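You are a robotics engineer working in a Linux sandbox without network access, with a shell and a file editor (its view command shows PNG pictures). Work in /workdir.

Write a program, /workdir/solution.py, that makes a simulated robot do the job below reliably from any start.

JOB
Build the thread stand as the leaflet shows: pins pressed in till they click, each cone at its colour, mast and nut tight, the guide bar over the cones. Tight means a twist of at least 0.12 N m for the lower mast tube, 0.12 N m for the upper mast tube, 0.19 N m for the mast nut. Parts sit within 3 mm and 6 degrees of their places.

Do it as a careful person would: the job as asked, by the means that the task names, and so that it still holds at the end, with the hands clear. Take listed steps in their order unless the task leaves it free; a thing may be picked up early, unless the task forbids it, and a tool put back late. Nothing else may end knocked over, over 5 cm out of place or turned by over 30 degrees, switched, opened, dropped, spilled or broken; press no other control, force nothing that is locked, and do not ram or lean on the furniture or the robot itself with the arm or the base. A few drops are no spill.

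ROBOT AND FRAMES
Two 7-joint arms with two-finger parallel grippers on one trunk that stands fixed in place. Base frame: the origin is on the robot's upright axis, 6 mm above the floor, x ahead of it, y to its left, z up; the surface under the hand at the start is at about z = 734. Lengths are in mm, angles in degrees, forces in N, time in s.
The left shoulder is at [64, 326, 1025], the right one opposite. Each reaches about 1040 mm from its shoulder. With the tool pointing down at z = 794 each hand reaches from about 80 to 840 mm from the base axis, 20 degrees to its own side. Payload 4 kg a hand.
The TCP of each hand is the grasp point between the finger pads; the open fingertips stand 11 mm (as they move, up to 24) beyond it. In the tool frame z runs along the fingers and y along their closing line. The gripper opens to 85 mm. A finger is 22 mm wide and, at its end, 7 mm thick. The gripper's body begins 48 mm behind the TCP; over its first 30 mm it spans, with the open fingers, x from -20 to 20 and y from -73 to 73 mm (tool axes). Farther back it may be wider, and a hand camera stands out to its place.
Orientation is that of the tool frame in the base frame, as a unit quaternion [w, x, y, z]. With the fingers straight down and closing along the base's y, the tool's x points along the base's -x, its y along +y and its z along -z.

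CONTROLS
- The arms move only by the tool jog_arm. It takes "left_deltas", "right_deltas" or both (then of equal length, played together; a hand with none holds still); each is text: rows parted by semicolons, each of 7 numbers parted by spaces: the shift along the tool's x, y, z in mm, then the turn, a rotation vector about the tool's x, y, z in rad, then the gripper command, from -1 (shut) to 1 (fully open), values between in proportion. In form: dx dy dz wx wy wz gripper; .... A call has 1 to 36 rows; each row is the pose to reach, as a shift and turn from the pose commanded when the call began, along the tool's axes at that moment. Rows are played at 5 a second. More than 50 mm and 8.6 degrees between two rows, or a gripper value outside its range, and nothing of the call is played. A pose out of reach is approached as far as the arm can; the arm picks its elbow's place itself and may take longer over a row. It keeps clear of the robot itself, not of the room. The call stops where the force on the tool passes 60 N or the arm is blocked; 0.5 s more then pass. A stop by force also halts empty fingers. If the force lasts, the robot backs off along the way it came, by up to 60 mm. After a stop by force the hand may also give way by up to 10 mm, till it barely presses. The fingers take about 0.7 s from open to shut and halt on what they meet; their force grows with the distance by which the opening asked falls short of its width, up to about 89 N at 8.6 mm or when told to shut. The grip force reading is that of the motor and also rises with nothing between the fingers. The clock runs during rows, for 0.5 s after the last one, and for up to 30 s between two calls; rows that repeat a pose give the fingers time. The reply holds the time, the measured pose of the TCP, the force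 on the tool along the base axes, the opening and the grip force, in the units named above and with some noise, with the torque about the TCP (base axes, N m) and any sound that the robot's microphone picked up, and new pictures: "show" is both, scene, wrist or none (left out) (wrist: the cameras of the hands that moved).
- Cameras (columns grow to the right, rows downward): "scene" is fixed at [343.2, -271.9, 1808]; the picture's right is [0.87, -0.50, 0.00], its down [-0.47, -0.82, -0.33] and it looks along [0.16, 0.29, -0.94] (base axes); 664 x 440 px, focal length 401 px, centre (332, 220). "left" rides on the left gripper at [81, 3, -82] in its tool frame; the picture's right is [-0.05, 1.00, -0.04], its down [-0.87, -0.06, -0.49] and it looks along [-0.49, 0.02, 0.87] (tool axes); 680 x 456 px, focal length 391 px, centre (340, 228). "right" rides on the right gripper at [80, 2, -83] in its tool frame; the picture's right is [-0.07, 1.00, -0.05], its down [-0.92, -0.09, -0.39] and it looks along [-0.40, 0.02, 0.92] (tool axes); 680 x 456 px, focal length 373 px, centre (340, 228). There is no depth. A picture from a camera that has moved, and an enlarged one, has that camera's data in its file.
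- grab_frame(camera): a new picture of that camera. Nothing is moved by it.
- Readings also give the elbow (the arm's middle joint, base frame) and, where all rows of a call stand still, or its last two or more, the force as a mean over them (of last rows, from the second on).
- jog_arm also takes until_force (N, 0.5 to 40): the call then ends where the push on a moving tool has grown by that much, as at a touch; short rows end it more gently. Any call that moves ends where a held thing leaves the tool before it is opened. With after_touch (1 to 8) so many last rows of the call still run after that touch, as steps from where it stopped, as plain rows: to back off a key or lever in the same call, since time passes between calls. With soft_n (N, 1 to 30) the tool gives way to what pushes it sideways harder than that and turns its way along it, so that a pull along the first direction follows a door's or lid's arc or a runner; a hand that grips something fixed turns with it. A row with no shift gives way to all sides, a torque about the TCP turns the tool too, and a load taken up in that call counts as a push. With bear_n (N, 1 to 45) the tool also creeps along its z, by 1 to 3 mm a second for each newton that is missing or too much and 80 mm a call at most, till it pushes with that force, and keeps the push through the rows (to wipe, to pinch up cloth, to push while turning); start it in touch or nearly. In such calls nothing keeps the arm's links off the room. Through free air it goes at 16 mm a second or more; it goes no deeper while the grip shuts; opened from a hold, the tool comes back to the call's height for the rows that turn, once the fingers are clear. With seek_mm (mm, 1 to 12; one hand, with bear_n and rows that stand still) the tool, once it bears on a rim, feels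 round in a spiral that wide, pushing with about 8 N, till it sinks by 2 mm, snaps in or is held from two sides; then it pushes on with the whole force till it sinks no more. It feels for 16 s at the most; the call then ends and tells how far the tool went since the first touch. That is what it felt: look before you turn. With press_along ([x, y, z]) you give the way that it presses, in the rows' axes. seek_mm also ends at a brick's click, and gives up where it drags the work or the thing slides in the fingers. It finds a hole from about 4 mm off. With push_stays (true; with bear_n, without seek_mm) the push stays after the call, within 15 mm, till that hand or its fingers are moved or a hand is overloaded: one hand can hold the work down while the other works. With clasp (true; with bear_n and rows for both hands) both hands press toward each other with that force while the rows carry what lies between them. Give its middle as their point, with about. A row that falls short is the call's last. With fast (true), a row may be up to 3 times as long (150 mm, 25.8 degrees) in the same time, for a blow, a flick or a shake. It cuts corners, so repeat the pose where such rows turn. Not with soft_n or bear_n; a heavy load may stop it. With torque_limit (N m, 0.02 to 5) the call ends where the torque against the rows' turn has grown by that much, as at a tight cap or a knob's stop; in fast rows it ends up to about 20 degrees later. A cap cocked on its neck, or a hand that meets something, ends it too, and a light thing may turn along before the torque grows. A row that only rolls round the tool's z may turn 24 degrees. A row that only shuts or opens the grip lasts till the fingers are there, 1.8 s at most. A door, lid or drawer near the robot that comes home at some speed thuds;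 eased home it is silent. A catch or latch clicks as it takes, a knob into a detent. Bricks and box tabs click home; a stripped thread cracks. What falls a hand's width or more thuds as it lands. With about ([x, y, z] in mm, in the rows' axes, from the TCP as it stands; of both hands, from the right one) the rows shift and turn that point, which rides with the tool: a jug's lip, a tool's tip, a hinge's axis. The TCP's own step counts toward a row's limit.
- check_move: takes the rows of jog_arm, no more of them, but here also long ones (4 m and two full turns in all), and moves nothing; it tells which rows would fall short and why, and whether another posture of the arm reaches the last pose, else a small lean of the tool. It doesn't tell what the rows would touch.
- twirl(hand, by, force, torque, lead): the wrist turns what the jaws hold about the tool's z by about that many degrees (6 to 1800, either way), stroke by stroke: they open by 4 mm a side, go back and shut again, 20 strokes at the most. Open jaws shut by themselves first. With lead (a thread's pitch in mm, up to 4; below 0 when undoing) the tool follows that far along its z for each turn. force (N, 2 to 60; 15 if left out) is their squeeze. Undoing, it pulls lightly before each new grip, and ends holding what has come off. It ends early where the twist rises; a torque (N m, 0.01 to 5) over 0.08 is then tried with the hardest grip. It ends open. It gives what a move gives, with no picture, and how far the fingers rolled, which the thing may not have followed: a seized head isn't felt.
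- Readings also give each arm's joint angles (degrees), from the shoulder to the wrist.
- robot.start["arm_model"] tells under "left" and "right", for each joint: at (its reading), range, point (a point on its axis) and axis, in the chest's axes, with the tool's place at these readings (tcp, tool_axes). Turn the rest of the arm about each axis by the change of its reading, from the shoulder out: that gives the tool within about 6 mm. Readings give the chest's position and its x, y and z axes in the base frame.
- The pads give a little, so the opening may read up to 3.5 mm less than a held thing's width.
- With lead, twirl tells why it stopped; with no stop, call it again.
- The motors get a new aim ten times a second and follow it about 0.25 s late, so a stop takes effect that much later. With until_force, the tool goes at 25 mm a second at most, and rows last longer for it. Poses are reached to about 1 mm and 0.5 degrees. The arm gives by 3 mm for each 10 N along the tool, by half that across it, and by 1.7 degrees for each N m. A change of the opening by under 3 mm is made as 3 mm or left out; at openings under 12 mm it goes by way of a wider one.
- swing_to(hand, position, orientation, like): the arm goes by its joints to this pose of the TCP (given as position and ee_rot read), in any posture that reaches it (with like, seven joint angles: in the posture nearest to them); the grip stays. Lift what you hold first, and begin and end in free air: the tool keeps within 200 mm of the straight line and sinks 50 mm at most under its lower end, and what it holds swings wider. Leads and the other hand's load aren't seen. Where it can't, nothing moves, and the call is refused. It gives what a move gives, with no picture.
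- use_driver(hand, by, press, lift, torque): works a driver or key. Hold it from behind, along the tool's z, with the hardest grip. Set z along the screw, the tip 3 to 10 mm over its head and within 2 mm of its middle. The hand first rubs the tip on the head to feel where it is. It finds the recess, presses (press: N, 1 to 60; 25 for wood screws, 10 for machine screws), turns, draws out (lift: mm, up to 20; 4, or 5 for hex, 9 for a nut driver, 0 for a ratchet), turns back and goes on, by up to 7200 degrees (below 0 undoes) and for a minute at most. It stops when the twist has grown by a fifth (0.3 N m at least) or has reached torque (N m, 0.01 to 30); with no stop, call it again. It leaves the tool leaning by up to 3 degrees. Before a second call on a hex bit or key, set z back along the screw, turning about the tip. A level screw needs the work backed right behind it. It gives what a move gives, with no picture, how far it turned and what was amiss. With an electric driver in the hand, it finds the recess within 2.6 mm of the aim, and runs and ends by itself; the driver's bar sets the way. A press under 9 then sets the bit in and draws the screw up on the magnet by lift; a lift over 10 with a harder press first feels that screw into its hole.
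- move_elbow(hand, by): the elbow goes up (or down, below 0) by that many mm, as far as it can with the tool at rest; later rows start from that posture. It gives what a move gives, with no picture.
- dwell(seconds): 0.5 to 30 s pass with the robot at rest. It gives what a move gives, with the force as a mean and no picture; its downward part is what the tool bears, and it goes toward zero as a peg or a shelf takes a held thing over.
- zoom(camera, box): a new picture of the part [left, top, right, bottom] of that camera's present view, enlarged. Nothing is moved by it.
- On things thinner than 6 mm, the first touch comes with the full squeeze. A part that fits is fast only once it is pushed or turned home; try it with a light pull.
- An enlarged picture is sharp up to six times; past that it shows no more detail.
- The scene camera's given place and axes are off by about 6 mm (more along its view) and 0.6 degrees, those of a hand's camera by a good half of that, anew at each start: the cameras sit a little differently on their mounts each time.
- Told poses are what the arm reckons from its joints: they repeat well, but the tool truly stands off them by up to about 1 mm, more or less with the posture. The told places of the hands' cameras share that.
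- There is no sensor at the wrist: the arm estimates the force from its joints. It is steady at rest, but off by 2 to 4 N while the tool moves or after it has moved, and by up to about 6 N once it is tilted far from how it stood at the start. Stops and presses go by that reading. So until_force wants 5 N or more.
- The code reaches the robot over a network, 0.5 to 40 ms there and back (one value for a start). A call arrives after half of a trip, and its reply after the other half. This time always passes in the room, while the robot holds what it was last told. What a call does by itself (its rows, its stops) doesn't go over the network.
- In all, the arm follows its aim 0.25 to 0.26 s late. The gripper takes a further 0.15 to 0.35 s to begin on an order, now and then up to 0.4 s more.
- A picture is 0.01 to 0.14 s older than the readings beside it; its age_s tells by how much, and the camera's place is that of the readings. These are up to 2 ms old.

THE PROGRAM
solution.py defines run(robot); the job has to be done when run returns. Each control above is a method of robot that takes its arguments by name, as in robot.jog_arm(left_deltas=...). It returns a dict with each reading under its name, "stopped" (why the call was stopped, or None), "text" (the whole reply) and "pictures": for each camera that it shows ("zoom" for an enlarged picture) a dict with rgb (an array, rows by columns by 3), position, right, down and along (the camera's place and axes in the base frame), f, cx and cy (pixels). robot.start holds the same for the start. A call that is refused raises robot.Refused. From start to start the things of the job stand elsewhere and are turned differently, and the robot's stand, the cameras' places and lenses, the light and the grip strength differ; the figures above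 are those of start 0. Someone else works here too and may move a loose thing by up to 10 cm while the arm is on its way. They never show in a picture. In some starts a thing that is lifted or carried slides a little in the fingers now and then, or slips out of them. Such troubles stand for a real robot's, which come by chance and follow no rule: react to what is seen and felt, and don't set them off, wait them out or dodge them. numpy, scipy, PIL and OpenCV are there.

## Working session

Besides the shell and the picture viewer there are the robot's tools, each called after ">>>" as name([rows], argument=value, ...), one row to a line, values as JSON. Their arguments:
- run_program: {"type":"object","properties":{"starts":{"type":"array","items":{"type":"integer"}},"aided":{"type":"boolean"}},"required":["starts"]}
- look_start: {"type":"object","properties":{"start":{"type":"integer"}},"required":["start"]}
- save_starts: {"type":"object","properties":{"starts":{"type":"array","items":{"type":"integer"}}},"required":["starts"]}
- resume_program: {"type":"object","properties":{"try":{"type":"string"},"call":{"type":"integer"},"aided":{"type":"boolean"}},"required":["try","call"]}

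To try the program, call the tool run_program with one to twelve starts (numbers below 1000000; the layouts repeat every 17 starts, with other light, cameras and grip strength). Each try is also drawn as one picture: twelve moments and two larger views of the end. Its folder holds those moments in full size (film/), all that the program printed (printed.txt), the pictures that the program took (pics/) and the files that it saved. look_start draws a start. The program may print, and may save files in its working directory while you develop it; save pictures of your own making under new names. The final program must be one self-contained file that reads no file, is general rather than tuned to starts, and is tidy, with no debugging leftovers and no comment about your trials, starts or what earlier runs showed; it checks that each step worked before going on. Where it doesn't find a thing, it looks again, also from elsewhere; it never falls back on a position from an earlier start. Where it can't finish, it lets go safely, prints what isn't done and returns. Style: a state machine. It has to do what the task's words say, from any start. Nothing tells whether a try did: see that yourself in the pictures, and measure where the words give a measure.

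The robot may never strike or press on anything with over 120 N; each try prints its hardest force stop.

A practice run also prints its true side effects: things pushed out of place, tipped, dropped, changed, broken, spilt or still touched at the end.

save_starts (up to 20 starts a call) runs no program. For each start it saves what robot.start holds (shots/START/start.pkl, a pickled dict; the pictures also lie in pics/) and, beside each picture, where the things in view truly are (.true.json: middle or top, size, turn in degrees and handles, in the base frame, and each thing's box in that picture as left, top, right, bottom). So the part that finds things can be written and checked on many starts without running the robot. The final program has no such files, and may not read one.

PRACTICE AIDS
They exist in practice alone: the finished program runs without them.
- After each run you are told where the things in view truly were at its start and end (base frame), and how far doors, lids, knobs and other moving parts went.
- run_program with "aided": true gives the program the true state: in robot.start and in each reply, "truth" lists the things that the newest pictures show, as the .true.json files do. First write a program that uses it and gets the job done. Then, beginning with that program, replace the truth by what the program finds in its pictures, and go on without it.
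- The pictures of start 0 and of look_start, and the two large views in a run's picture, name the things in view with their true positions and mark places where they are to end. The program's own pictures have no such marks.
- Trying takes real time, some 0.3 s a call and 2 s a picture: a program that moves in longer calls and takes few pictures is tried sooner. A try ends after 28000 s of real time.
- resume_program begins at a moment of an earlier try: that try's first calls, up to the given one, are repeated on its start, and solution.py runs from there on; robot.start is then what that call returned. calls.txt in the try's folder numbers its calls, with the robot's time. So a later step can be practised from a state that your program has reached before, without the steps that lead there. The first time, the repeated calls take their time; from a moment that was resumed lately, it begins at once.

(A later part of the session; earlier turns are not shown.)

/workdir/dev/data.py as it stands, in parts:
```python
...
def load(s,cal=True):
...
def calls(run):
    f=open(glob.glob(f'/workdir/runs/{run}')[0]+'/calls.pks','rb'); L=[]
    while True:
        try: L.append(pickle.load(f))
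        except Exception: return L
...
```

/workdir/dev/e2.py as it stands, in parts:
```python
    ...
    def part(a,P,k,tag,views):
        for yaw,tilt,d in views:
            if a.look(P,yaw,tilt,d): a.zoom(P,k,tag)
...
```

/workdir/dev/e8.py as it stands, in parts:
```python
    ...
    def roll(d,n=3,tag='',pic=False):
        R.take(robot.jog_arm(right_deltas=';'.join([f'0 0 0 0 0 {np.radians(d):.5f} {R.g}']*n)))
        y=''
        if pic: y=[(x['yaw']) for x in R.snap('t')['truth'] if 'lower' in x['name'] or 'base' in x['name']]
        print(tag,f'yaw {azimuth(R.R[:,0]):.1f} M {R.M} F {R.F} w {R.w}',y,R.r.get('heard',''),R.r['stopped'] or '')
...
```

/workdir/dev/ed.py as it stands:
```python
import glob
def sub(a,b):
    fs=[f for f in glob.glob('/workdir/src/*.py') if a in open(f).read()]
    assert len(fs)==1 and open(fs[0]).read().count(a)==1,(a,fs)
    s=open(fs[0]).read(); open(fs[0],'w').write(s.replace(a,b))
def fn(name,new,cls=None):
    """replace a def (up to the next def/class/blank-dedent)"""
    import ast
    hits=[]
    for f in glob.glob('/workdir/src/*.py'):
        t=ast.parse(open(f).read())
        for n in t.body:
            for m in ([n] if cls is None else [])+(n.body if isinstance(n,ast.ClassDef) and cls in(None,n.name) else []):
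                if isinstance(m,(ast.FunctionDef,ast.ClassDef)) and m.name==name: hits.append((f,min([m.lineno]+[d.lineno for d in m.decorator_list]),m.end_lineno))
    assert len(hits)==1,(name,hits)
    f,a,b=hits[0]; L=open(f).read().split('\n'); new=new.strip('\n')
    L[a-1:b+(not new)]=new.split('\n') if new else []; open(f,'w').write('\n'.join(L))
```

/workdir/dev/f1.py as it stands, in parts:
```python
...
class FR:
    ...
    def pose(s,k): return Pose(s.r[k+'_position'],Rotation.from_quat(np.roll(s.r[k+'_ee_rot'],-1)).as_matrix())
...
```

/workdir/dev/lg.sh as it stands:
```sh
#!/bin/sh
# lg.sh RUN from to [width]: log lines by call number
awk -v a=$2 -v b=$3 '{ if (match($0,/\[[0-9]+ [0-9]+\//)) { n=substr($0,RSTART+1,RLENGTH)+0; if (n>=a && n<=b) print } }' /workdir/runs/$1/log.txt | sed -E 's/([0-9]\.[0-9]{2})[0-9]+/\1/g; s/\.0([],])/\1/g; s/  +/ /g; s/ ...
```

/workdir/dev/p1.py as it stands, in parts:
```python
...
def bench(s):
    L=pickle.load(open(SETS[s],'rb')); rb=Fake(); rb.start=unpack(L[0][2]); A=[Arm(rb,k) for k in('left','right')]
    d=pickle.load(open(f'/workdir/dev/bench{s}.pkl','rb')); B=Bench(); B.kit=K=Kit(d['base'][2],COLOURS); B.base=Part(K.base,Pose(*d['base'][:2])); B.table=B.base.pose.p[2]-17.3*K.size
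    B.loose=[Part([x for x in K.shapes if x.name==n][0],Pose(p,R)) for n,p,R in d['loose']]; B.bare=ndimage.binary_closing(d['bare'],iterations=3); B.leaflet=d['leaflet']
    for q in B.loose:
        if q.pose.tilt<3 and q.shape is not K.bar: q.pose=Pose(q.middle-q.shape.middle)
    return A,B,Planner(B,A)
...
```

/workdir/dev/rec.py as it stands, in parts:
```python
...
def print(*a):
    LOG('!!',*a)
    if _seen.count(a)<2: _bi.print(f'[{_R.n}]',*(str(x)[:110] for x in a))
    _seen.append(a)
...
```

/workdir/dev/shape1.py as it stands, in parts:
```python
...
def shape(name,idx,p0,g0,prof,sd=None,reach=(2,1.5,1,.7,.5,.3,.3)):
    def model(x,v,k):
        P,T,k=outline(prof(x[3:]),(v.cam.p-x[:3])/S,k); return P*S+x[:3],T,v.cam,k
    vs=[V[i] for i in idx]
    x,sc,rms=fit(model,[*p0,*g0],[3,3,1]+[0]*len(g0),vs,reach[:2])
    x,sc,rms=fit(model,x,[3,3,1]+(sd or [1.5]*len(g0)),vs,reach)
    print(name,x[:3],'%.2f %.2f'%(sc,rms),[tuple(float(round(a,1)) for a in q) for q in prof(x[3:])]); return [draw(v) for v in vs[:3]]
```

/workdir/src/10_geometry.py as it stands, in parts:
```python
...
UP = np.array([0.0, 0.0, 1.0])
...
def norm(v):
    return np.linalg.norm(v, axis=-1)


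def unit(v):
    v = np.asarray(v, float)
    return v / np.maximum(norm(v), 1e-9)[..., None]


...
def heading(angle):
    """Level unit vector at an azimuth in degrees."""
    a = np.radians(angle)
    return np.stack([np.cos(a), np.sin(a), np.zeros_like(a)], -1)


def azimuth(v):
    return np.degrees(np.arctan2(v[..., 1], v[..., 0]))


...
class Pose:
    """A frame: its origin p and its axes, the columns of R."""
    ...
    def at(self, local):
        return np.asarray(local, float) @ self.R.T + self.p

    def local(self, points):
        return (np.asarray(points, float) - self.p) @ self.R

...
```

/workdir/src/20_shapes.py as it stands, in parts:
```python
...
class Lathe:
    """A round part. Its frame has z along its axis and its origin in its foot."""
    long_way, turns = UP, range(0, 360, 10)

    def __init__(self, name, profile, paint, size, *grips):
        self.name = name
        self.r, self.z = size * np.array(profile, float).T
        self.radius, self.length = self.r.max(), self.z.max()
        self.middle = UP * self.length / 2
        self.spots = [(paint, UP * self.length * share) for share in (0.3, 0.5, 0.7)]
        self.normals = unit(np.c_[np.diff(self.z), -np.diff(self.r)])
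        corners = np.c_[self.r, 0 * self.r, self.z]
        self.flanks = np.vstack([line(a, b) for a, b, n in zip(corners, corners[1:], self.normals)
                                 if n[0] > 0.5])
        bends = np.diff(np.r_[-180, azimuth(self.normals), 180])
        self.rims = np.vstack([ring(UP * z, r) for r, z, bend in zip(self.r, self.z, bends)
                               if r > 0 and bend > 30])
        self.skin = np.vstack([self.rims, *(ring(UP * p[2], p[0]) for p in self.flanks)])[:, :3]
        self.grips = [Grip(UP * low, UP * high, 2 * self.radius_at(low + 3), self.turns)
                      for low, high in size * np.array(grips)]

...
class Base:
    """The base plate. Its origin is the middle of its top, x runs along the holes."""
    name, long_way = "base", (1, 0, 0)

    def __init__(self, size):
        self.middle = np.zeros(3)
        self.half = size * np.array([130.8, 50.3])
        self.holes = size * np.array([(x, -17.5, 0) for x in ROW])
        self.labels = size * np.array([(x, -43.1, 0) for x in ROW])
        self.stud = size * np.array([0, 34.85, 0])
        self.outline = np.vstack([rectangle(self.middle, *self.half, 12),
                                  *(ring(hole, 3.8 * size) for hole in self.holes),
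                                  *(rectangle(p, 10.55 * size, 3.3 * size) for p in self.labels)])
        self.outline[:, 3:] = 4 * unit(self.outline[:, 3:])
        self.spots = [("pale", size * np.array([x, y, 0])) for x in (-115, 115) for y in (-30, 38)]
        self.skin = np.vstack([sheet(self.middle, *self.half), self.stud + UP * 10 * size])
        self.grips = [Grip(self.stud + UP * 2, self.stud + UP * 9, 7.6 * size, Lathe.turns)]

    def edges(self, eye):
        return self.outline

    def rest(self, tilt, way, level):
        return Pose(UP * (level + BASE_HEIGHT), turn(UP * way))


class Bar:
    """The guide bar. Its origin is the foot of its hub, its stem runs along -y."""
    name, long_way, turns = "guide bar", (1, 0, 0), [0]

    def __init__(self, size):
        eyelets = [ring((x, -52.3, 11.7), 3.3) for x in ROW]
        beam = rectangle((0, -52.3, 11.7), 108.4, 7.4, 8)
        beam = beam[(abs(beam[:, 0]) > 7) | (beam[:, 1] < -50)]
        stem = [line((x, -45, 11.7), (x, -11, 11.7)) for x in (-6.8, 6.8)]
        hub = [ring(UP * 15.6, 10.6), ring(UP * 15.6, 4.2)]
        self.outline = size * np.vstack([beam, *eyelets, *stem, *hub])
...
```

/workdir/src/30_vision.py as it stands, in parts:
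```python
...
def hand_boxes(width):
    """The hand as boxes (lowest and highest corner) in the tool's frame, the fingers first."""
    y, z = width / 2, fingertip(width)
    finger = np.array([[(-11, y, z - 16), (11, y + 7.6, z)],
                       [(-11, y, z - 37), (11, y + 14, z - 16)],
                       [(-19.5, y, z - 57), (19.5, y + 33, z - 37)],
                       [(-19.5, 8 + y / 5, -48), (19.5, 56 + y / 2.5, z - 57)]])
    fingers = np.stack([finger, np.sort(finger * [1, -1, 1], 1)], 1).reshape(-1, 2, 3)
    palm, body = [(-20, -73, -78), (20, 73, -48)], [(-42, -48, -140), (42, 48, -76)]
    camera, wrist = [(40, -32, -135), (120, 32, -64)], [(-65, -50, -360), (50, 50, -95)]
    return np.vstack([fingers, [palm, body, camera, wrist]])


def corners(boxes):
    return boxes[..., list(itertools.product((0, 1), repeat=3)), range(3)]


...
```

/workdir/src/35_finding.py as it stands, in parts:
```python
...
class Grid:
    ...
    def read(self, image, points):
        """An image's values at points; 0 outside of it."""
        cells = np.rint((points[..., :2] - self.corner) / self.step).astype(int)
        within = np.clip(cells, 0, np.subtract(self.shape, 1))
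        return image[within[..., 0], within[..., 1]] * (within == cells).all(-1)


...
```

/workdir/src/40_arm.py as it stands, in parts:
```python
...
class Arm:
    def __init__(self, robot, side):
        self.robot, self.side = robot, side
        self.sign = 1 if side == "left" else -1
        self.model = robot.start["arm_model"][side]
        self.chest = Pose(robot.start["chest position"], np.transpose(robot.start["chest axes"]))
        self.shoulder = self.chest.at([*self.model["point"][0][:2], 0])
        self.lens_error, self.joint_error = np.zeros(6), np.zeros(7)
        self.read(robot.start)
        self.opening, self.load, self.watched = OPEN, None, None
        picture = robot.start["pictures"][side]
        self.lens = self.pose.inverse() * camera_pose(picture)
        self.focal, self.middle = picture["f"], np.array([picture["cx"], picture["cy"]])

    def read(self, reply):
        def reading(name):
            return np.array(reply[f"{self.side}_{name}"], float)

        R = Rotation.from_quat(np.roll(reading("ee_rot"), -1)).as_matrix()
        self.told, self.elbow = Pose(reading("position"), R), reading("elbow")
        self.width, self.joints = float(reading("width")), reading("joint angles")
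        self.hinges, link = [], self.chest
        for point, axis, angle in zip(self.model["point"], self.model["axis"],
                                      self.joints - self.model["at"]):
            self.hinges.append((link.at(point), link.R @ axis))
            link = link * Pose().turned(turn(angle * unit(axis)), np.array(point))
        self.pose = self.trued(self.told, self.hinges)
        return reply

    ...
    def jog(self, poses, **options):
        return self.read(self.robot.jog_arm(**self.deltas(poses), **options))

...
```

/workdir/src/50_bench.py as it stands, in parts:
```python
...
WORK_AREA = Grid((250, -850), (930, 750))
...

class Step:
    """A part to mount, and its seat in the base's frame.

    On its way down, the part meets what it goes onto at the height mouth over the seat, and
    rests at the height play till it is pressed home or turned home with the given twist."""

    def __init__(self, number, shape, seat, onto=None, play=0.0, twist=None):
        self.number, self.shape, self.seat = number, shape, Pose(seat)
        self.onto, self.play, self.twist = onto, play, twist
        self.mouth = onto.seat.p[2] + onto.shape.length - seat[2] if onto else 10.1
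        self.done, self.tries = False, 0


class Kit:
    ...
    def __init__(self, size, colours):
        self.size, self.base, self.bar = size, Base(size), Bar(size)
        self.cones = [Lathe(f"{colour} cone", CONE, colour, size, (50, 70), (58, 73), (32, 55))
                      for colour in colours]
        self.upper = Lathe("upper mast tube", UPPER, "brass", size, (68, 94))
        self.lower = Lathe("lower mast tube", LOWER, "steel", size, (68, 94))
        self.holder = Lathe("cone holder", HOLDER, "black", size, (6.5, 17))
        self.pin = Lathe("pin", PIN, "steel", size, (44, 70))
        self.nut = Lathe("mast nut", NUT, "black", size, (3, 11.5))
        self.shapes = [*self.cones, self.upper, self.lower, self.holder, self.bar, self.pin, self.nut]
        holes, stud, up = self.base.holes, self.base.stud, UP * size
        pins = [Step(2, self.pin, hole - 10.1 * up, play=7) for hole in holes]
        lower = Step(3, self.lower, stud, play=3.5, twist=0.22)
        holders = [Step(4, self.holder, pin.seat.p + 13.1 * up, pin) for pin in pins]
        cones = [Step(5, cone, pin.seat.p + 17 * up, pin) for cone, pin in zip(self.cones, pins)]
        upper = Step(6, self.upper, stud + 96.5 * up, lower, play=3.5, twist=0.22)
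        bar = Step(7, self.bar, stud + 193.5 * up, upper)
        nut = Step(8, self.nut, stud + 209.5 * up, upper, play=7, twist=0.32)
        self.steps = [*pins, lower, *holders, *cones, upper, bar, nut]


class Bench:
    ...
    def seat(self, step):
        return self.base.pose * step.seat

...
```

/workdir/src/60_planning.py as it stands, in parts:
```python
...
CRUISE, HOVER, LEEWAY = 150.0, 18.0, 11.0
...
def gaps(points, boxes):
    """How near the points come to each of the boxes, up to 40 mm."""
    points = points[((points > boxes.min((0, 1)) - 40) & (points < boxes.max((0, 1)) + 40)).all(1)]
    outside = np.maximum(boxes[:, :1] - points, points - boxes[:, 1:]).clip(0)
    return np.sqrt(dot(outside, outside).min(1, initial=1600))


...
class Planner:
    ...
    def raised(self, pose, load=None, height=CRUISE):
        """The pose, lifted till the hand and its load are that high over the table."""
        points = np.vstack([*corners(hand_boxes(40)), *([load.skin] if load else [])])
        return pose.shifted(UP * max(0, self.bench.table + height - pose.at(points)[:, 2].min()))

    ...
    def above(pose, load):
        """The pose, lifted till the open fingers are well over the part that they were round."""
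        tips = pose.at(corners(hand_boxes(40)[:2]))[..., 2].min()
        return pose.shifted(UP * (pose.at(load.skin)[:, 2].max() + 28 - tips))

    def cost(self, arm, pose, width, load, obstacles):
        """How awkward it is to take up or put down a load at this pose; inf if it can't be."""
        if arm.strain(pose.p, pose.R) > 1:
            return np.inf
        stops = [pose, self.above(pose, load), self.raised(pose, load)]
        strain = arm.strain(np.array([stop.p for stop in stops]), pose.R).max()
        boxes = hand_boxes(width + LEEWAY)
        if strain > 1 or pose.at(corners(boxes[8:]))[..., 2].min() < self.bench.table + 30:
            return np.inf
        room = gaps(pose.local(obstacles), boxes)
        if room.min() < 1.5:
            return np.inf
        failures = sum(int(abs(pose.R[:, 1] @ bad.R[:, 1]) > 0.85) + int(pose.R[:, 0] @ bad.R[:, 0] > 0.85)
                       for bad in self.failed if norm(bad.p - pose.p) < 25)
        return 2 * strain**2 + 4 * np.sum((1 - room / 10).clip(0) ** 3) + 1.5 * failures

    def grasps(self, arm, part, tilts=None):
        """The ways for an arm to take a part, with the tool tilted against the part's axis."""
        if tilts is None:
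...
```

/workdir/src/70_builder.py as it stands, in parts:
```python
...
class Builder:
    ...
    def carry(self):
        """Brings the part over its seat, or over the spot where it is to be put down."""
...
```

```bash
cd /workdir; cat dev/calls.py; dev/lg.sh 020_start21 60 175 170 | grep -E "press|PLAN|height|VERIFY|BEAR|SEEK|place"; cat > /tmp/a.py <<'E'
exec(open('/workdir/dev/data.py').read())
for run in ('020_start21','020_start24'):
  L=calls(run)
  for i,(n,kw,r,t) in enumerate(L[:175]):
    if n=='jog_arm' and (kw.get('bear_n') or (L[i+1][1].get('bear_n'))):
        k='left' if 'left_deltas' in kw else 'right'
        R=Rotation.from_quat(np.roll(r[k+'_ee_rot'],-1)).as_matrix()
        print(i,k[0],kw.get('bear_n'),np.array(r[k+'_position']),'F',np.array(r[k+'_wrist_force']),'M',np.array(r[k+'_moment']),'ax',np.degrees(R[:2,2]).round(1),r.get('heard'),r['time_s'])
E
timeout 100 python3 /tmp/a.py
```

```text
#!/usr/bin/env python3
"""calls.py RUN from to: list calls"""
import sys,pickle,glob,numpy as np
def calls(run):
    f=open(glob.glob(f'/workdir/runs/{run}')[0]+'/calls.pks','rb'); L=[]
    while True:
        try: L.append(pickle.load(f))
        except Exception: return L
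if __name__=='__main__':
    np.set_printoptions(precision=0,suppress=True,linewidth=200)
    L=calls(sys.argv[1]); a,b=int(sys.argv[2]),int(sys.argv[3])
    for i,(n,kw,r,t) in enumerate(L):
        if not a<=i<=b: continue
        side=kw.get('hand') or kw.get('camera') or ('left' if 'left_deltas' in kw else 'right')
        rows=len(kw.get(side+'_deltas','').split(';')); o={k:v for k,v in kw.items() if 'deltas' not in k and k not in('press_along','hand','camera','position','orientation','box')}
        if isinstance(r,str): print(i,n,side[0],'REFUSED',r[:150]); continue
        if n=='check_move':
            if len(sys.argv)>4: print(i,'check',side[0],rows,'ok' if 'every row' in r['text'] else 'NO')
            continue
        if side+'_position' not in r: print(i,n,side[0]); continue
        I=lambda k:' '.join(f'{x:.0f}' for x in r[f'{side}_{k}'])
        print(i,n[:5],side[0],rows,o or '','t%.0f'%r['time_s'],'p',' '.join(f'{x:.1f}' for x in r[side+'_position']),'| j',I('joint angles'),'| F',I('wrist_force'),'| w',r[side+'_width'],(r['stopped'] or '')[:90],r.get('heard') or '')
>choose #77 PLAN pin left 0.87 [502.5 200. 817.7] lean 18.00 None
>carry #85 place 0.20 [ 601.4 -112.8 816.7] 18.22 (620.87, 44.94, 39.71)
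>insert #91 height [0.4 0.2 9.2]
#92 BEAR [ 0.3 -0.1 7.8]
>fasten >press #93 press 30 None [ 3.9 -1. 4.1] None
#94 press 44 None [ 7.7 -1.9 3. ] None
#100 VERIFY pin 0.30 [ 0.7 -0. 2.5] 1.01 -0.13 True
>choose #100 PLAN pin left 0.42 [ 602.1 -112.1 818.8] lean 17.04 seated None
>choose #117 PLAN pin right 0.09 [ 607.6 -113.2 818.6] lean 0.00 seated None
>fasten >press #123 press 30 None [ 1.7 -0.4 3.4] None
#124 press 44 snap [ 1.6 -0.6 -2.2] None
#129 VERIFY pin 0.57 [-0.2 0.2 -0.1] 1.26 0.20 True
>choose #129 PLAN pin left 0.52 [498. 269. 816.9] lean 9.00 None
>carry #137 place 0.06 [546.2 -90.8 815.9] 9.18 (619.57, 55.41, 57.20)
>insert #143 height [-0.7 -0.2 9.2]
#144 BEAR [-0.7 -0.3 7.9]
>fasten >press #145 press 30 None [ 1. -0.6 4.3] None
#146 press 44 snap [ 3.6 0.3 -1.1] None
#151 VERIFY pin 0.42 [-0.4 -0.1 0.6] 0.01 -0.00 True
>choose #151 PLAN pin left 0.09 [514.2 330.4 817.4] lean 0.00 None
>carry #156 place 0.00 [490.3 -67. 814. ] 0.24 (594.68, 57.19, 60.63)
>insert #162 height [-0.3 -0.1 8.6]
>fasten >press #163 press 30 None [-0.2 -0.6 4. ] None
#164 press 44 snap [ 0.4 -0.3 -0.8] None
#169 VERIFY pin 0.55 [-0.1 0.2 0.1] 0.33 0.06 True
>choose #169 PLAN pin left 0.09 [519.6 293.2 817.4] lean 0.00 None
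>carry #174 place 0.00 [433. -44.3 814.3] 0.30 (537.35, 49.12, 62.94)
91 l None [ 601.6 -112.   825.7] F [-0.6 -1.2  3.9] M [ 0.33 -0.09  0.05] ax [17.3 -3.7] None 124.2
92 l 12 [ 601.5 -112.3  824.3] F [-3.3  0.5 11.3] M [0.47 0.02 0.1 ] ax [17.4 -3.7] None 125.5
93 l 30 [ 604.6 -113.1  820.6] F [-5.6  2.9 29.3] M [0.58 0.14 0.15] ax [18.  -3.9] None 127.3
94 l 44 [ 607.3 -113.7  819.4] F [-5.6  6.1 43.1] M [0.69 0.16 0.34] ax [18.9 -4. ] None 129.0
95 l 5 [ 607.  -112.7  819.7] F [ 5.3 -4.   6.2] M [ 0.07 -0.4   0.3 ] ax [18.5 -4.2] None 130.3
122 r None [ 607.3 -113.9  819.7] F [-2.1 -0.2  1.5] M [-0.24  0.14 -0.02] ax [0.1 0.1] None 160.6
123 r 30 [ 607.4 -113.1  818.4] F [-8.7 -4.8 30.3] M [-0.5   0.61 -0.05] ax [ 0.1 -0.3] None 162.3
124 r 44 [ 607.1 -113.1  812.8] F [-13.3  -7.3  43.3] M [-0.59  0.82 -0.04] ax [ 0.3 -0.5] snap 164.0
125 r 5 [ 607.1 -113.5  812.8] F [-3.5 -1.9  4.7] M [-0.32  0.35 -0.03] ax [ 0.1 -0.1] None 165.3
143 l None [544.9 -90.7 824.9] F [-0.8 -1.8  2.6] M [ 0.24  0.12 -0.01] ax [10.   1.4] None 193.5
144 l 12 [544.9 -90.8 823.6] F [-2.8  0.7 11.4] M [0.35 0.26 0.07] ax [10.1  1.5] None 194.8
145 l 30 [546.2 -91.5 819.9] F [-7.6  6.7 28.5] M [ 0.51  0.27 -0.09] ax [10.1  1.8] None 196.5
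146 l 44 [548.  -90.7 814.5] F [-8.3  9.1 44. ] M [0.84 0.3  0.04] ax [10.7  1.8] snap 198.2
147 l 5 [548.  -90.3 814.3] F [ 1.5 -0.7  4.9] M [ 0.23 -0.18  0.01] ax [10.5  1.5] None 199.6
162 l None [490.5 -67.2 823.3] F [-0.7 -0.5  2.8] M [ 0.06 -0.02 -0.09] ax [0.6 0.4] None 222.0
163 l 30 [490.8 -68.2 818.7] F [-5.5  5.5 29.1] M [ 0.39  0.47 -0.06] ax [0.5 0.7] None 223.7
164 l 44 [491.2 -67.9 813.9] F [-9.4 11.3 43.6] M [ 0.44  0.61 -0.03] ax [0.7 0.7] snap 225.4
165 l 5 [491.3 -67.5 813.9] F [-0.5  1.   4.3] M [ 0.    0.18 -0.02] ax [0.6 0.6] None 226.7
89 l None [704.9 203.1 824.4] F [0.7 0.1 0.4] M [-0.02  0.03  0.05] ax [8.3 3.4] None 116.6
90 l 30 [705.5 202.8 819.2] F [-11.    2.   27.9] M [0.01 0.6  0.02] ax [8.2 3.4] snap 118.3
91 l 5 [705.4 202.8 819.2] F [-1.1  0.5  4.9] M [-0.05  0.15  0.01] ax [8.3 3.4] None 119.6
106 l None [653.2 172.  822.7] F [-1.4  1.1 -1.1] M [-0.03 -0.29  0.1 ] ax [ 0.  -0.1] None 141.5
107 l 30 [653.6 172.  817.5] F [-12.1   4.6  29.4] M [0.07 0.25 0.03] ax [-0.1 -0. ] snap 143.2
108 l 5 [653.6 172.  817.5] F [-2.8  1.4  4.4] M [ 0.03 -0.16  0.06] ax [-0.1 -0. ] None 144.6
123 l None [600.5 140.4 823. ] F [-0.4  1.2 -2.7] M [-0.14 -0.17 -0.06] ax [ 0.7 -0. ] None 166.3
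124 l 30 [601.3 140.2 817.8] F [-8.6  3.8 28.9] M [ 0.36  0.49 -0.13] ax [0.2 0.1] snap 168.1
125 l 5 [601.2 140.3 817.8] F [-0.5 -0.2  3.2] M [ 0.27  0.08 -0.12] ax [0.3 0.1] None 169.4
141 l None [548.5 108.6 823.6] F [ 0.3 -0.5 -1. ] M [ 0.01  0.05 -0.09] ax [0.3 0.3] None 192.8
142 l 30 [549.  108.2 817.8] F [-8.4  4.3 29.1] M [ 0.24  0.44 -0.08] ax [0.2 0.4] snap 194.5
143 l 5 [548.9 108.3 817.8] F [-1.9  0.8  5. ] M [ 0.09  0.04 -0.06] ax [0.2 0.4] None 195.8
```

```bash
cd /workdir; cat > /tmp/a.py <<'E'
exec(open('/workdir/dev/data.py').read())
def it(run):
    f=open(glob.glob(f'/workdir/runs/{run}')[0]+'/calls.pks','rb')
    for i in range(700):
        try: yield pickle.load(f)
        except Exception: return
for run in ('018_start15','018_start23','019_start15','019_start23','020_start21','020_start23','020_start24'):
  if not glob.glob(f'/workdir/runs/{run}/calls.pks'): continue
  lifts=0; prev=None; out=[]
  for i,(n,kw,r,t) in enumerate(it(run)):
    if n!='jog_arm' or isinstance(r,str): continue
    k='left' if 'left_deltas' in kw else 'right'
    rows=np.array([[float(x) for x in q.split()] for q in kw[k+'_deltas'].split(';')])
    if rows[0,6]==-1 and len(rows)==1: t0=r['time_s']; p0=np.array(r[k+'_position'])
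    if rows[0,6]==-1 and norm(rows[:,:3]).max()>90: lifts+=1
    if r['stopped'] and 'left the tool' in r['stopped']:
        out.append(f"lift {lifts} call {i} rows {len(rows)} dt {r['time_s']-prev['time_s']:.1f} since grip {r['time_s']-t0:.1f} from {p0} at {np.array(r[k+'_position'])} end {(Pose(prev[k+'_position'],Rotation.from_quat(np.roll(prev[k+'_ee_rot'],-1)).as_matrix()).at(rows[-1,:3]))} {r.get('heard')}")
    prev=r
  print(run,'lifts',lifts,*out,sep='\n  ')
E
timeout 200 python3 /tmp/a.py; du -sh runs; df -h . | tail -1; cat dev/p1.py
```

```text
018_start15
  lifts
  1
018_start23
  lifts
  1
019_start15
  lifts
  4
  lift 2 call 106 rows 18 dt 3.1 since grip 3.1 from [538.6 283.5 821.6] at [665.7  94.8 956. ] end [665.33  95.41 845.43] thud
019_start23
  lifts
  1
  lift 1 call 87 rows 23 dt 4.4 since grip 4.4 from [545.7 198.4 820. ] at [ 507.2 -156.2  917.6] end [ 506.78 -155.57  843.88] thud
020_start21
  lifts
  9
  lift 6 call 214 rows 29 dt 4.4 since grip 4.4 from [425.6 295.5 780.4] at [558.2  -8.5 920.9] end [ 605.06 -112.63  871.72] thud
020_start23
  lifts
  4
  lift 2 call 104 rows 20 dt 3.6 since grip 3.6 from [544.1 237.8 820.8] at [542.2 -96.1 959.9] end [ 541.42 -101.56  844.18] thud
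020_start24
  lifts
  20
1.6G	runs
/dev/vda        252G  3.3G   78G   4% /
exec(open('/workdir/dev/data.py').read())
def bench(s):
    L=pickle.load(open(SETS[s],'rb')); rb=Fake(); rb.start=unpack(L[0][2]); A=[Arm(rb,k) for k in('left','right')]
    d=pickle.load(open(f'/workdir/dev/bench{s}.pkl','rb')); B=Bench(); B.kit=K=Kit(d['base'][2],COLOURS); B.base=Part(K.base,Pose(*d['base'][:2])); B.table=B.base.pose.p[2]-17.3*K.size
    B.loose=[Part([x for x in K.shapes if x.name==n][0],Pose(p,R)) for n,p,R in d['loose']]; B.bare=ndimage.binary_closing(d['bare'],iterations=3); B.leaflet=d['leaflet']
    for q in B.loose:
        if q.pose.tilt<3 and q.shape is not K.bar: q.pose=Pose(q.middle-q.shape.middle)
    return A,B,Planner(B,A)
if __name__=='__main__' and 'p1' in sys.argv[0]:
  sel=[int(a) for a in sys.argv[2:]] or [s for s in sorted(SETS) if s not in(2,18)]
  for s in sel[int(sys.argv[1])::2]:
    A,B,P=bench(s); o=f'{s}:'; t=time.time()
    if s in(27,28): B.base.pose=B.base.pose.shifted([-50,20,0])
    while any(not x.done for x in B.kit.steps):
        st=min((x for x in B.kit.steps if not x.done),key=lambda x:(x.number,-norm((B.base.pose*x.seat).p-A[x.number==5].shoulder)))
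        goal=B.base.pose*st.seat; parts=[q for q in B.loose if q.shape is st.shape]
        g=P.transfer(P.all_grasps(parts),goal); direct=bool(g)
        if not g:
            try: g,goal=P.way_round(parts[0],goal)
            except Setback: o+=f' {st.shape.name} FAIL'; st.done=True; B.loose.remove(parts[0]); continue
        ld=Part(st.shape,g.pose.inverse()*g.part.pose); ob=B.obstacles(g.part); c,pl=P.placing(g.arm,ld,g.width,goal,ob,g.pose)
        bx=hand_boxes(g.width+LEEWAY)
        o+=f' {st.shape.name.replace("cone h","h").replace("mast n","n")[:2]}{g.arm.side[0].upper()}{g.cost:.1f}'+(f'({180-g.pose.tilt:.0f},{180-pl.tilt:.0f};{gaps(g.pose.local(ob),bx).min():.0f},{gaps(pl.local(ob),bx).min():.0f})' if g.cost>1 else '')+('' if direct else f'>STAGE{goal.p.round()}@{goal.tilt:.0f}')
        if direct: st.done=True; B.loose.remove(g.part)
        else: g.part.pose=goal
    print(o,'%.0fs'%(time.time()-t),flush=True)
```

```bash
cd /workdir; grep -h -i -E "twirl|twist" runs/0{09,10,11,12,13,14}*/printed.txt | cut -c1-260 | head -30; dev/lg.sh 020_start24 140 470 150 | grep -E "twirl|nut|bar"; cat dev/u4.py; python3 - <<'E'
import pickle,glob,json
print(open(glob.glob('/workdir/shots/15/*/*right*.true.json')[0]).read()[:900] if glob.glob('/workdir/shots/15/*/*right*.true.json') else glob.glob('/workdir/shots/15/*'))
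E
```

```text
twirl right t=178.0 rt=298 p=[508.4  38.  850.2] w=19.4 gf=0.1 F=[ 2.  -0.6  0.1] M=[ 0.1   0.43 -0.24] q=[  49.5   47.5   19.7   72.9  -15.9   62.5 -104.6] el=[267.0, -97.0, 1307.0] stop=the twist at the wrist rose to the torque asked for
     ['fingers rolled: 922.0', 'strokes: 7', 'stopped: the twist at the wrist rose to the torque asked for']
twirl right t=191.2 rt=318 p=[508.4  37.9 850.2] w=19.8 gf=0.0 F=[ 0.7 -2.3  1.1] M=[ 0.3   0.33 -0.18] q=[  50.3   47.6   21.4   73.1  -17.4   62.6 -110.5] el=[264.0, -92.8, 1307.2] stop=the twist at the wrist rose to the torque asked for
     ['fingers rolled: 2.0', 'strokes: 2', 'stopped: the twist at the wrist rose to the torque asked for']
twirl right t=204.1 rt=339 p=[508.3  37.2 850.6] w=19.8 gf=0.1 F=[ 1.2 -0.5  1.1] M=[ 0.1  0.3 -0.2] q=[  50.9   47.7   22.7   73.2  -18.6   62.8 -115.3] el=[262.0, -91.2, 1306.0] stop=the twist at the wrist rose to the torque asked for
     ['fingers rolled: 2.0', 'strokes: 2', 'stopped: the twist at the wrist rose to the torque asked for']
twirl right t=287.2 rt=439 p=[508.5  37.2 945.5] w=0.0 gf=57.5 F=[ 1.6 -2.   0.6] M=[ 0.32  0.33 -0.1 ] q=[ 32.8  42.1 -13.2  64.2   9.1  74.5  94.9] el=[298.8, -182.1, 1338.0] stop=the jaws are shut, and hold nothing
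twirl right t=364.2 rt=553 p=[507.2  37.3 991.5] w=0.0 gf=53.3 F=[ 0.4 -0.7  2.6] M=[ 0.01  0.23 -0.21] q=[41.  39.6  3.4 59.2 -1.9 81.3  1.7] el=[266.0, -158.0, 1349.1] stop=the grip shut on nothing
twirl right t=366.3 rt=556 p=[507.2  37.3 991.5] w=0.0 gf=53.5 F=[ 0.4 -0.8  2.5] M=[ 0.01  0.22 -0.23] q=[41.  39.6  3.4 59.2 -1.9 81.3  1.7] el=[266.0, -158.0, 1349.1] stop=the jaws are shut, and hold nothing
twirl right t=367.2 rt=317 p=[508.5  37.7 949.6] w=19.8 gf=0.1 F=[ 0.4 -1.6  1.3] M=[ 0.29  0.15 -0.39] q=[ 43.6  41.4  10.1  63.9  -8.   75.7 -62.1] el=[266.1, -141.9, 1340.0] stop=the twist at the wrist rose to the torque asked for
     ['fingers rolled: 936.0', 'strokes: 7', 'stopped: the twist at the wrist rose to the torque asked for']
twirl right t=492.2 rt=435 p=[ 509.    38.2 1003.6] w=41.0 gf=0.0 F=[ 0.1 -0.6  1.5] M=[ 0.13  0.19 -0.1 ] q=[  54.3   41.2   32.9   58.3  -20.5   85.2 -167.2] el=[229.0, -107.0, 1338.9] stop=None
twirl right t=514.5 rt=481 p=[ 508.1   38.9 1003.9] w=41.0 gf=0.0 F=[-0.4 -1.7  2. ] M=[ 0.21  0.09 -0.09] q=[  52.1   40.8   27.8   57.5  -17.2   85.3 -149.4] el=[234.8, -114.9, 1340.9] stop=None
twirl 0.22 right t=578.8 rt=365 p=[ 507.9   38.5 1001.7] w=41.0 gf=0.0 F=[ 0.5 -0.9  2.1] M=[ 0.09  0.33 -0.18] q=[  52.7   40.7   28.6   58.3  -17.4   84.6 -158.9] el=[233.0, -113.0, 1342.0] stop=None
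twirl 0.22 right t=603.2 rt=416 p=[ 507.7   38.  1001.8] w=41.0 gf=0.1 F=[0.2 0.3 0. ] M=[-0.14  0.16 -0.29] q=[ 34.2  40.6 -13.   56.6   9.8  84.   14.1] el=[289.1, -182.0, 1345.1] stop=the twist at the wrist rose to the torque asked for
     ['fingers rolled: 42.0', 'strokes: 2', 'stopped: the twist at the wrist rose to the torque asked for']
twirl 0.3 right t=615.8 rt=446 p=[ 508.    37.9 1002. ] w=41.0 gf=0.1 F=[-0.8 -1.7  0.4] M=[ 0.17  0.03 -0.02] q=[ 34.9  40.6 -11.1  56.2   8.2  84.4   6.1] el=[286.9, -178.0, 1344.9] stop=the twist at the wrist rose to the torque asked for
     ['fingers rolled: 2.0', 'strokes: 2', 'stopped: the twist at the wrist rose to the torque asked for']
twirl 0.45 right t=628.4 rt=473 p=[ 508.    37.9 1002.3] w=41.0 gf=0.1 F=[1.  0.1 0.7] M=[-0.26  0.24 -0.21] q=[35.7 40.6 -8.9 56.   6.6 84.5 -3.1] el=[285.0, -175.1, 1345.0] stop=the twist at the wrist rose to the torque asked for
     ['fingers rolled: 2.0', 'strokes: 2', 'stopped: the twist at the wrist rose to the torque asked for']
twirl 0.7 right t=641.1 rt=502 p=[ 508.    38.1 1002.5] w=41.0 gf=0.0 F=[-0.1 -1.2  1.3] M=[ 0.28  0.12 -0.15] q=[ 36.9  40.6  -6.4  55.7   5.   84.9 -13.6] el=[281.9, -170.0, 1344.9] stop=the twist at the wrist rose to the torque asked for
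     ['fingers rolled: 2.0', 'strokes: 2', 'stopped: the twist at the wrist rose to the torque asked for']
>fasten >screw #172 twirl 970.00 None [653.6 114. 851.9]
#173 twirl 277.00 the twist at the wrist rose to the torque asked for [653. 113.6 851.8]
>fasten >screw #328 twirl 960.00 None [652.6 113.8 944.3]
#329 twirl 277.00 the twist at the wrist rose to the torque asked for [653.2 113.6 943.8]
>choose #333 PLAN guide bar left 2.69 [700.4 428.9 778.5] lean 2.41 None
#353 VERIFY guide bar 0.58 [-0.3 -0.9 -1.6] 1.26 -1.37 True
>choose #353 PLAN guide bar left 0.31 [640.2 137.2 970.3] lean 1.08 seated None
#363 VERIFY guide bar 0.60 [ 0. -1.6 -0. ] 3.83 -0.28 True
>choose #363 PLAN mast nut right 3.76 [ 604.2 -138.1 781.6] lean 27.00 None
#380 !! Setback: the mast nut does not go onto its seat
#415 !! Setback: the mast nut does not go onto its seat
>put_down >search #432 stands mast nut [([609, -141, 759], 2, 0.76), ([508, -188, 750], 1, 0.13), ([493, -83, 750], 0, 0.13)]
#432 search [ 603.6 -137.7] 4 [('mast nut', [609, -141, 759], 0.76, 0)]
>choose #432 PLAN mast nut right 3.50 [ 611.7 -146.5 781.8] lean 27.00 None
#447 VERIFY mast nut 0.61 [ 0.3 -0.5 9. ] 0.18 102.23 False
>choose #447 PLAN mast nut left 1.95 [651.6 93.2 997.3] lean 0.18 seated None
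>fasten >screw #456 twirl 970.00 None [651.8 92.3 994.5]
#457 twirl 710.00 None [653. 92.7 993.4]
#458 twirl 720.00 None [653.1 92.6 991.8]
#459 twirl 226.00 the twist at the wrist rose to the torque asked for [652.9 92.5 992. ]
#463 VERIFY mast nut 0.59 [ 0.3 -1.1 1. ] 0.47 -0.10 True
exec(open('/workdir/dev/data.py').read())
run=sys.argv[1]; L=calls(run)
for n in map(int,sys.argv[2:]):
    m=min(int(os.path.basename(f)[5:9]) for f in glob.glob(f'runs/{run}/state*') if int(os.path.basename(f)[5:9])>=n)
    b=state(run,m); V=views_of(L,b.arms,n-1,n); B=b.bench; st=B.kit.steps[-2]
    p=max((fit(Part(st.shape,B.seat(st)*Pose(R=turn(UP*a))),V,(6,4,2,1,1),(2,2,2),(2,2,3)) for a in(-8,-4,0,4,8)),key=lambda p:p.score)
    print(n,round(p.score,2),azimuth(p.pose.R[:,0]).round(1),azimuth(B.base.pose.R[:,0]).round(1),p.pose.tilt.round(1))
{"time_s": 0.0, "things": [{"name": "thread stand base", "centre": [603.0, 19.0, 754.0], "size": [268.0, 103.0, 28.0], "yaw": 60.0, "tilt": 0, "foot_top_z": [740.0, 768.0], "box": [333, 198, 579, 365]}, {"name": "cone holder", "centre": [483.0, 441.0, 765.0], "size": [38.0, 38.0, 32.0], "yaw": 150.0, "tilt": 0, "foot_top_z": [749.0, 781.0]}, {"name": "red thread cone", "centre": [451.0, -374.0, 793.0], "size": [53.0, 50.0, 87.0], "yaw": -27.0, "tilt": 0, "foot_top_z": [749.0, 836.0], "box": [3, 119, 109, 187]}, {"name": "cone holder", "centre": [480.0, 375.0, 765.0], "size": [38.0, 38.0, 32.0], "yaw": -12.0, "tilt": 0, "foot_top_z": [749.0, 781.0]}, {"name": "yellow thread cone", "centre": [440.0, -257.0, 793.0], "size": [53.0, 50.0, 87.0], "yaw": -94.0, "tilt": 0, "foot_top_z": [749.0, 836.0], "box": [145, 114, 227, 182]}, {"name": "cone holder", "centre": [514.0, 250.0, 765.0], "size":
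```

```bash
cd /workdir; cp -r src /workdir/dev/src_ctx4
for r in 020_start21 020_start23 019_start15; do dev/lg.sh $r 0 500 110 | grep held; done
cat > /tmp/e.py <<'E'
exec(open('/workdir/dev/ed.py').read())
sub('camera, wrist = [(40, -32, -135), (120, 32, -64)], [(-65, -50, -360), (50, 50, -95)]',
    'camera, wrist = [(40, -32, -175), (120, 32, -64)], [(-70, -50, -360), (50, 50, -95)]')
sub('''        self.middle = UP * self.length / 2
''','''        self.middle = UP * self.length / 2
        self.topple = np.degrees(np.arctan2(self.r[1], self.length / 2))
''')
sub('''    """A round part. Its frame has z along its axis and its origin in its foot."""''',
'''    """A round part. Its frame has z along its axis and its origin in its foot.

    It falls back onto its foot from a lean of less than topple."""''')
sub('''    name, long_way = "base", (1, 0, 0)''','''    name, long_way, topple = "base", (1, 0, 0), 90''')
sub('''    name, long_way, turns = "guide bar", (1, 0, 0), [0]''','''    name, long_way, turns, topple = "guide bar", (1, 0, 0), [0], 90''')
sub('"brass", size, (68, 94))','"brass", size, *shaft)')
sub('"steel", size, (68, 94))','"steel", size, *shaft)')
sub('''        self.upper = Lathe(''','''        shaft = (68, 94), (50, 80), (32, 62), (18, 48)
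        self.upper = Lathe(''')
sub('"steel", size, (44, 70))','"steel", size, (44, 70), (54, 72), (30, 60), (16, 46))')
sub('stud, play=3.5, twist=0.22)','stud, play=5.5, twists=[0.24])')
sub('lower, play=3.5, twist=0.22)','lower, play=5.5, twists=[0.24])')
sub('upper, play=7, twist=0.32)','upper, play=10, twists=[0.08, 0.32])')
fn('Step','''
class Step:
    """A part to mount, and its seat in the base's frame.

    On its way down, the part meets what it goes onto at the height mouth over the seat, and
    rests at the height play till it is pressed home, or turned home with each of the twists."""

    def __init__(self, number, shape, seat, onto=None, play=0.0, twists=()):
        self.number, self.shape, self.seat = number, shape, Pose(seat)
        self.onto, self.play, self.twists = onto, play, twists
        self.mouth = onto.seat.p[2] + onto.shape.length - seat[2] if onto else 10.1
        self.done, self.tries = False, 0
''')
# arm
sub('''        self.lens_error, self.joint_error = np.zeros(6), np.zeros(7)
''','''        self.lens_error, self.joint_error, self.clicked = np.zeros(6), np.zeros(7), False
''')
sub('''        self.hinges, link = [], self.chest
''','''        self.clicked |= any(sound in str(reply.get("heard")) for sound in ("snap", "click"))
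        self.hinges, link = [], self.chest
''')
fn('bear','''
    def bear(self, force, rows, inward=0.0, **options):
        """Presses down. Aiming inward offsets the outward thrust of an arm under load."""
        way = -UP + inward * heading(azimuth(self.shoulder - self.pose.p))
        return self.jog([self.pose] * rows, bear_n=force,
                        press_along=unit(way @ self.pose.R).tolist(), **options)
''')
# planning
fn('cost','''
    def cost(self, arm, pose, width, load, obstacles):
        """How awkward it is to take up or put down a load at this pose; inf if it can't be."""
        boxes = hand_boxes(width + LEEWAY)
        body = pose.at(corners(boxes[8:]))
        if (body[..., 2] - self.bench.table < 30 - 22 * WORK_AREA.read(self.bench.bare, body)).any():
            return np.inf
        stops = [pose, self.above(pose, load), self.raised(pose, load)]
        strain = arm.strain(np.array([stop.p for stop in stops]), pose.R).max()
        if strain > 1:
            return np.inf
        room = gaps(pose.local(obstacles), boxes)
        if room.min() < 1.5:
            return np.inf
        failures = sum(int(abs(pose.R[:, 1] @ bad.R[:, 1]) > 0.85) + int(pose.R[:, 0] @ bad.R[:, 0] > 0.85)
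                       for bad in self.failed if norm(bad.p - pose.p) < 25)
        return 2 * strain**2 + 4 * np.sum((1 - room / 10).clip(0) ** 3) + 1.5 * failures
''')
E
python3 /tmp/e.py
```

```text
#89 held 0.53 [ 0.8 0.1 -0.5] 0.11 off [ 1.7 -0.6 29.5] 7.60
#141 held 0.59 [ 0. 0.2 -0.8] 0.74 off [ 0.9 -0.3 29.4] 7.10
#160 held 0.56 [-1.2 -0.2 0.1] 0.97 off [ 0.8 -0.4 28.1] 7.10
#178 held 0.57 [-0.8 0.6 -0.5] 0.77 off [-0.1 -0.5 30.1] 7.10
#197 held 0.59 [-0.8 0.2 -0.3] 0.34 off [-1. -0. 27.4] 12.00
#214 !! Setback: the left arm stopped in row 20 (left hand): the held thing left the tool; the commanded pose 
#245 held 0.77 [ 0.3 0.1 -0.5] 0.51 off [ 1.2 1. 79.4] 24.40
#263 held 0.68 [-0.1 -0.4 0.3] 0.02 off [ 0.8 0.6 77.1] 24.40
#278 held 0.55 [-0.1 0.4 0.5] 0.08 off [-0.6 -0.6 77.1] 24.80
#89 held 0.61 [-0.2 -0.6 0.5] 0.44 off [-1.2 0.6 27.9] 8.20
#104 !! Setback: the left arm stopped in row 14 (left hand): the held thing left the tool; the commanded pose 
#132 held 0.47 [-0.1 -0.6 0.1] 0.41 off [ 0.5 1.1 25.8] 7.40
#149 held 0.60 [-0.1 -0.2 0.1] 0.13 off [ 0.2 0.6 26.7] 7.40
#91 held 0.61 [-0.2 0.1 -0.6] 0.50 off [-0. -1.4 29.7] 8.00
#106 !! Setback: the left arm stopped in row 13 (left hand): the held thing left the tool; the commanded pose 
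#129 held 0.54 [-0.1 -0.2 0.3] 0.19 off [-0.1 0.1 27. ] 8.00
#146 held 0.59 [0.4 0.1 0.5] 0.19 off [-0.9 -0.4 27.6] 7.60
```

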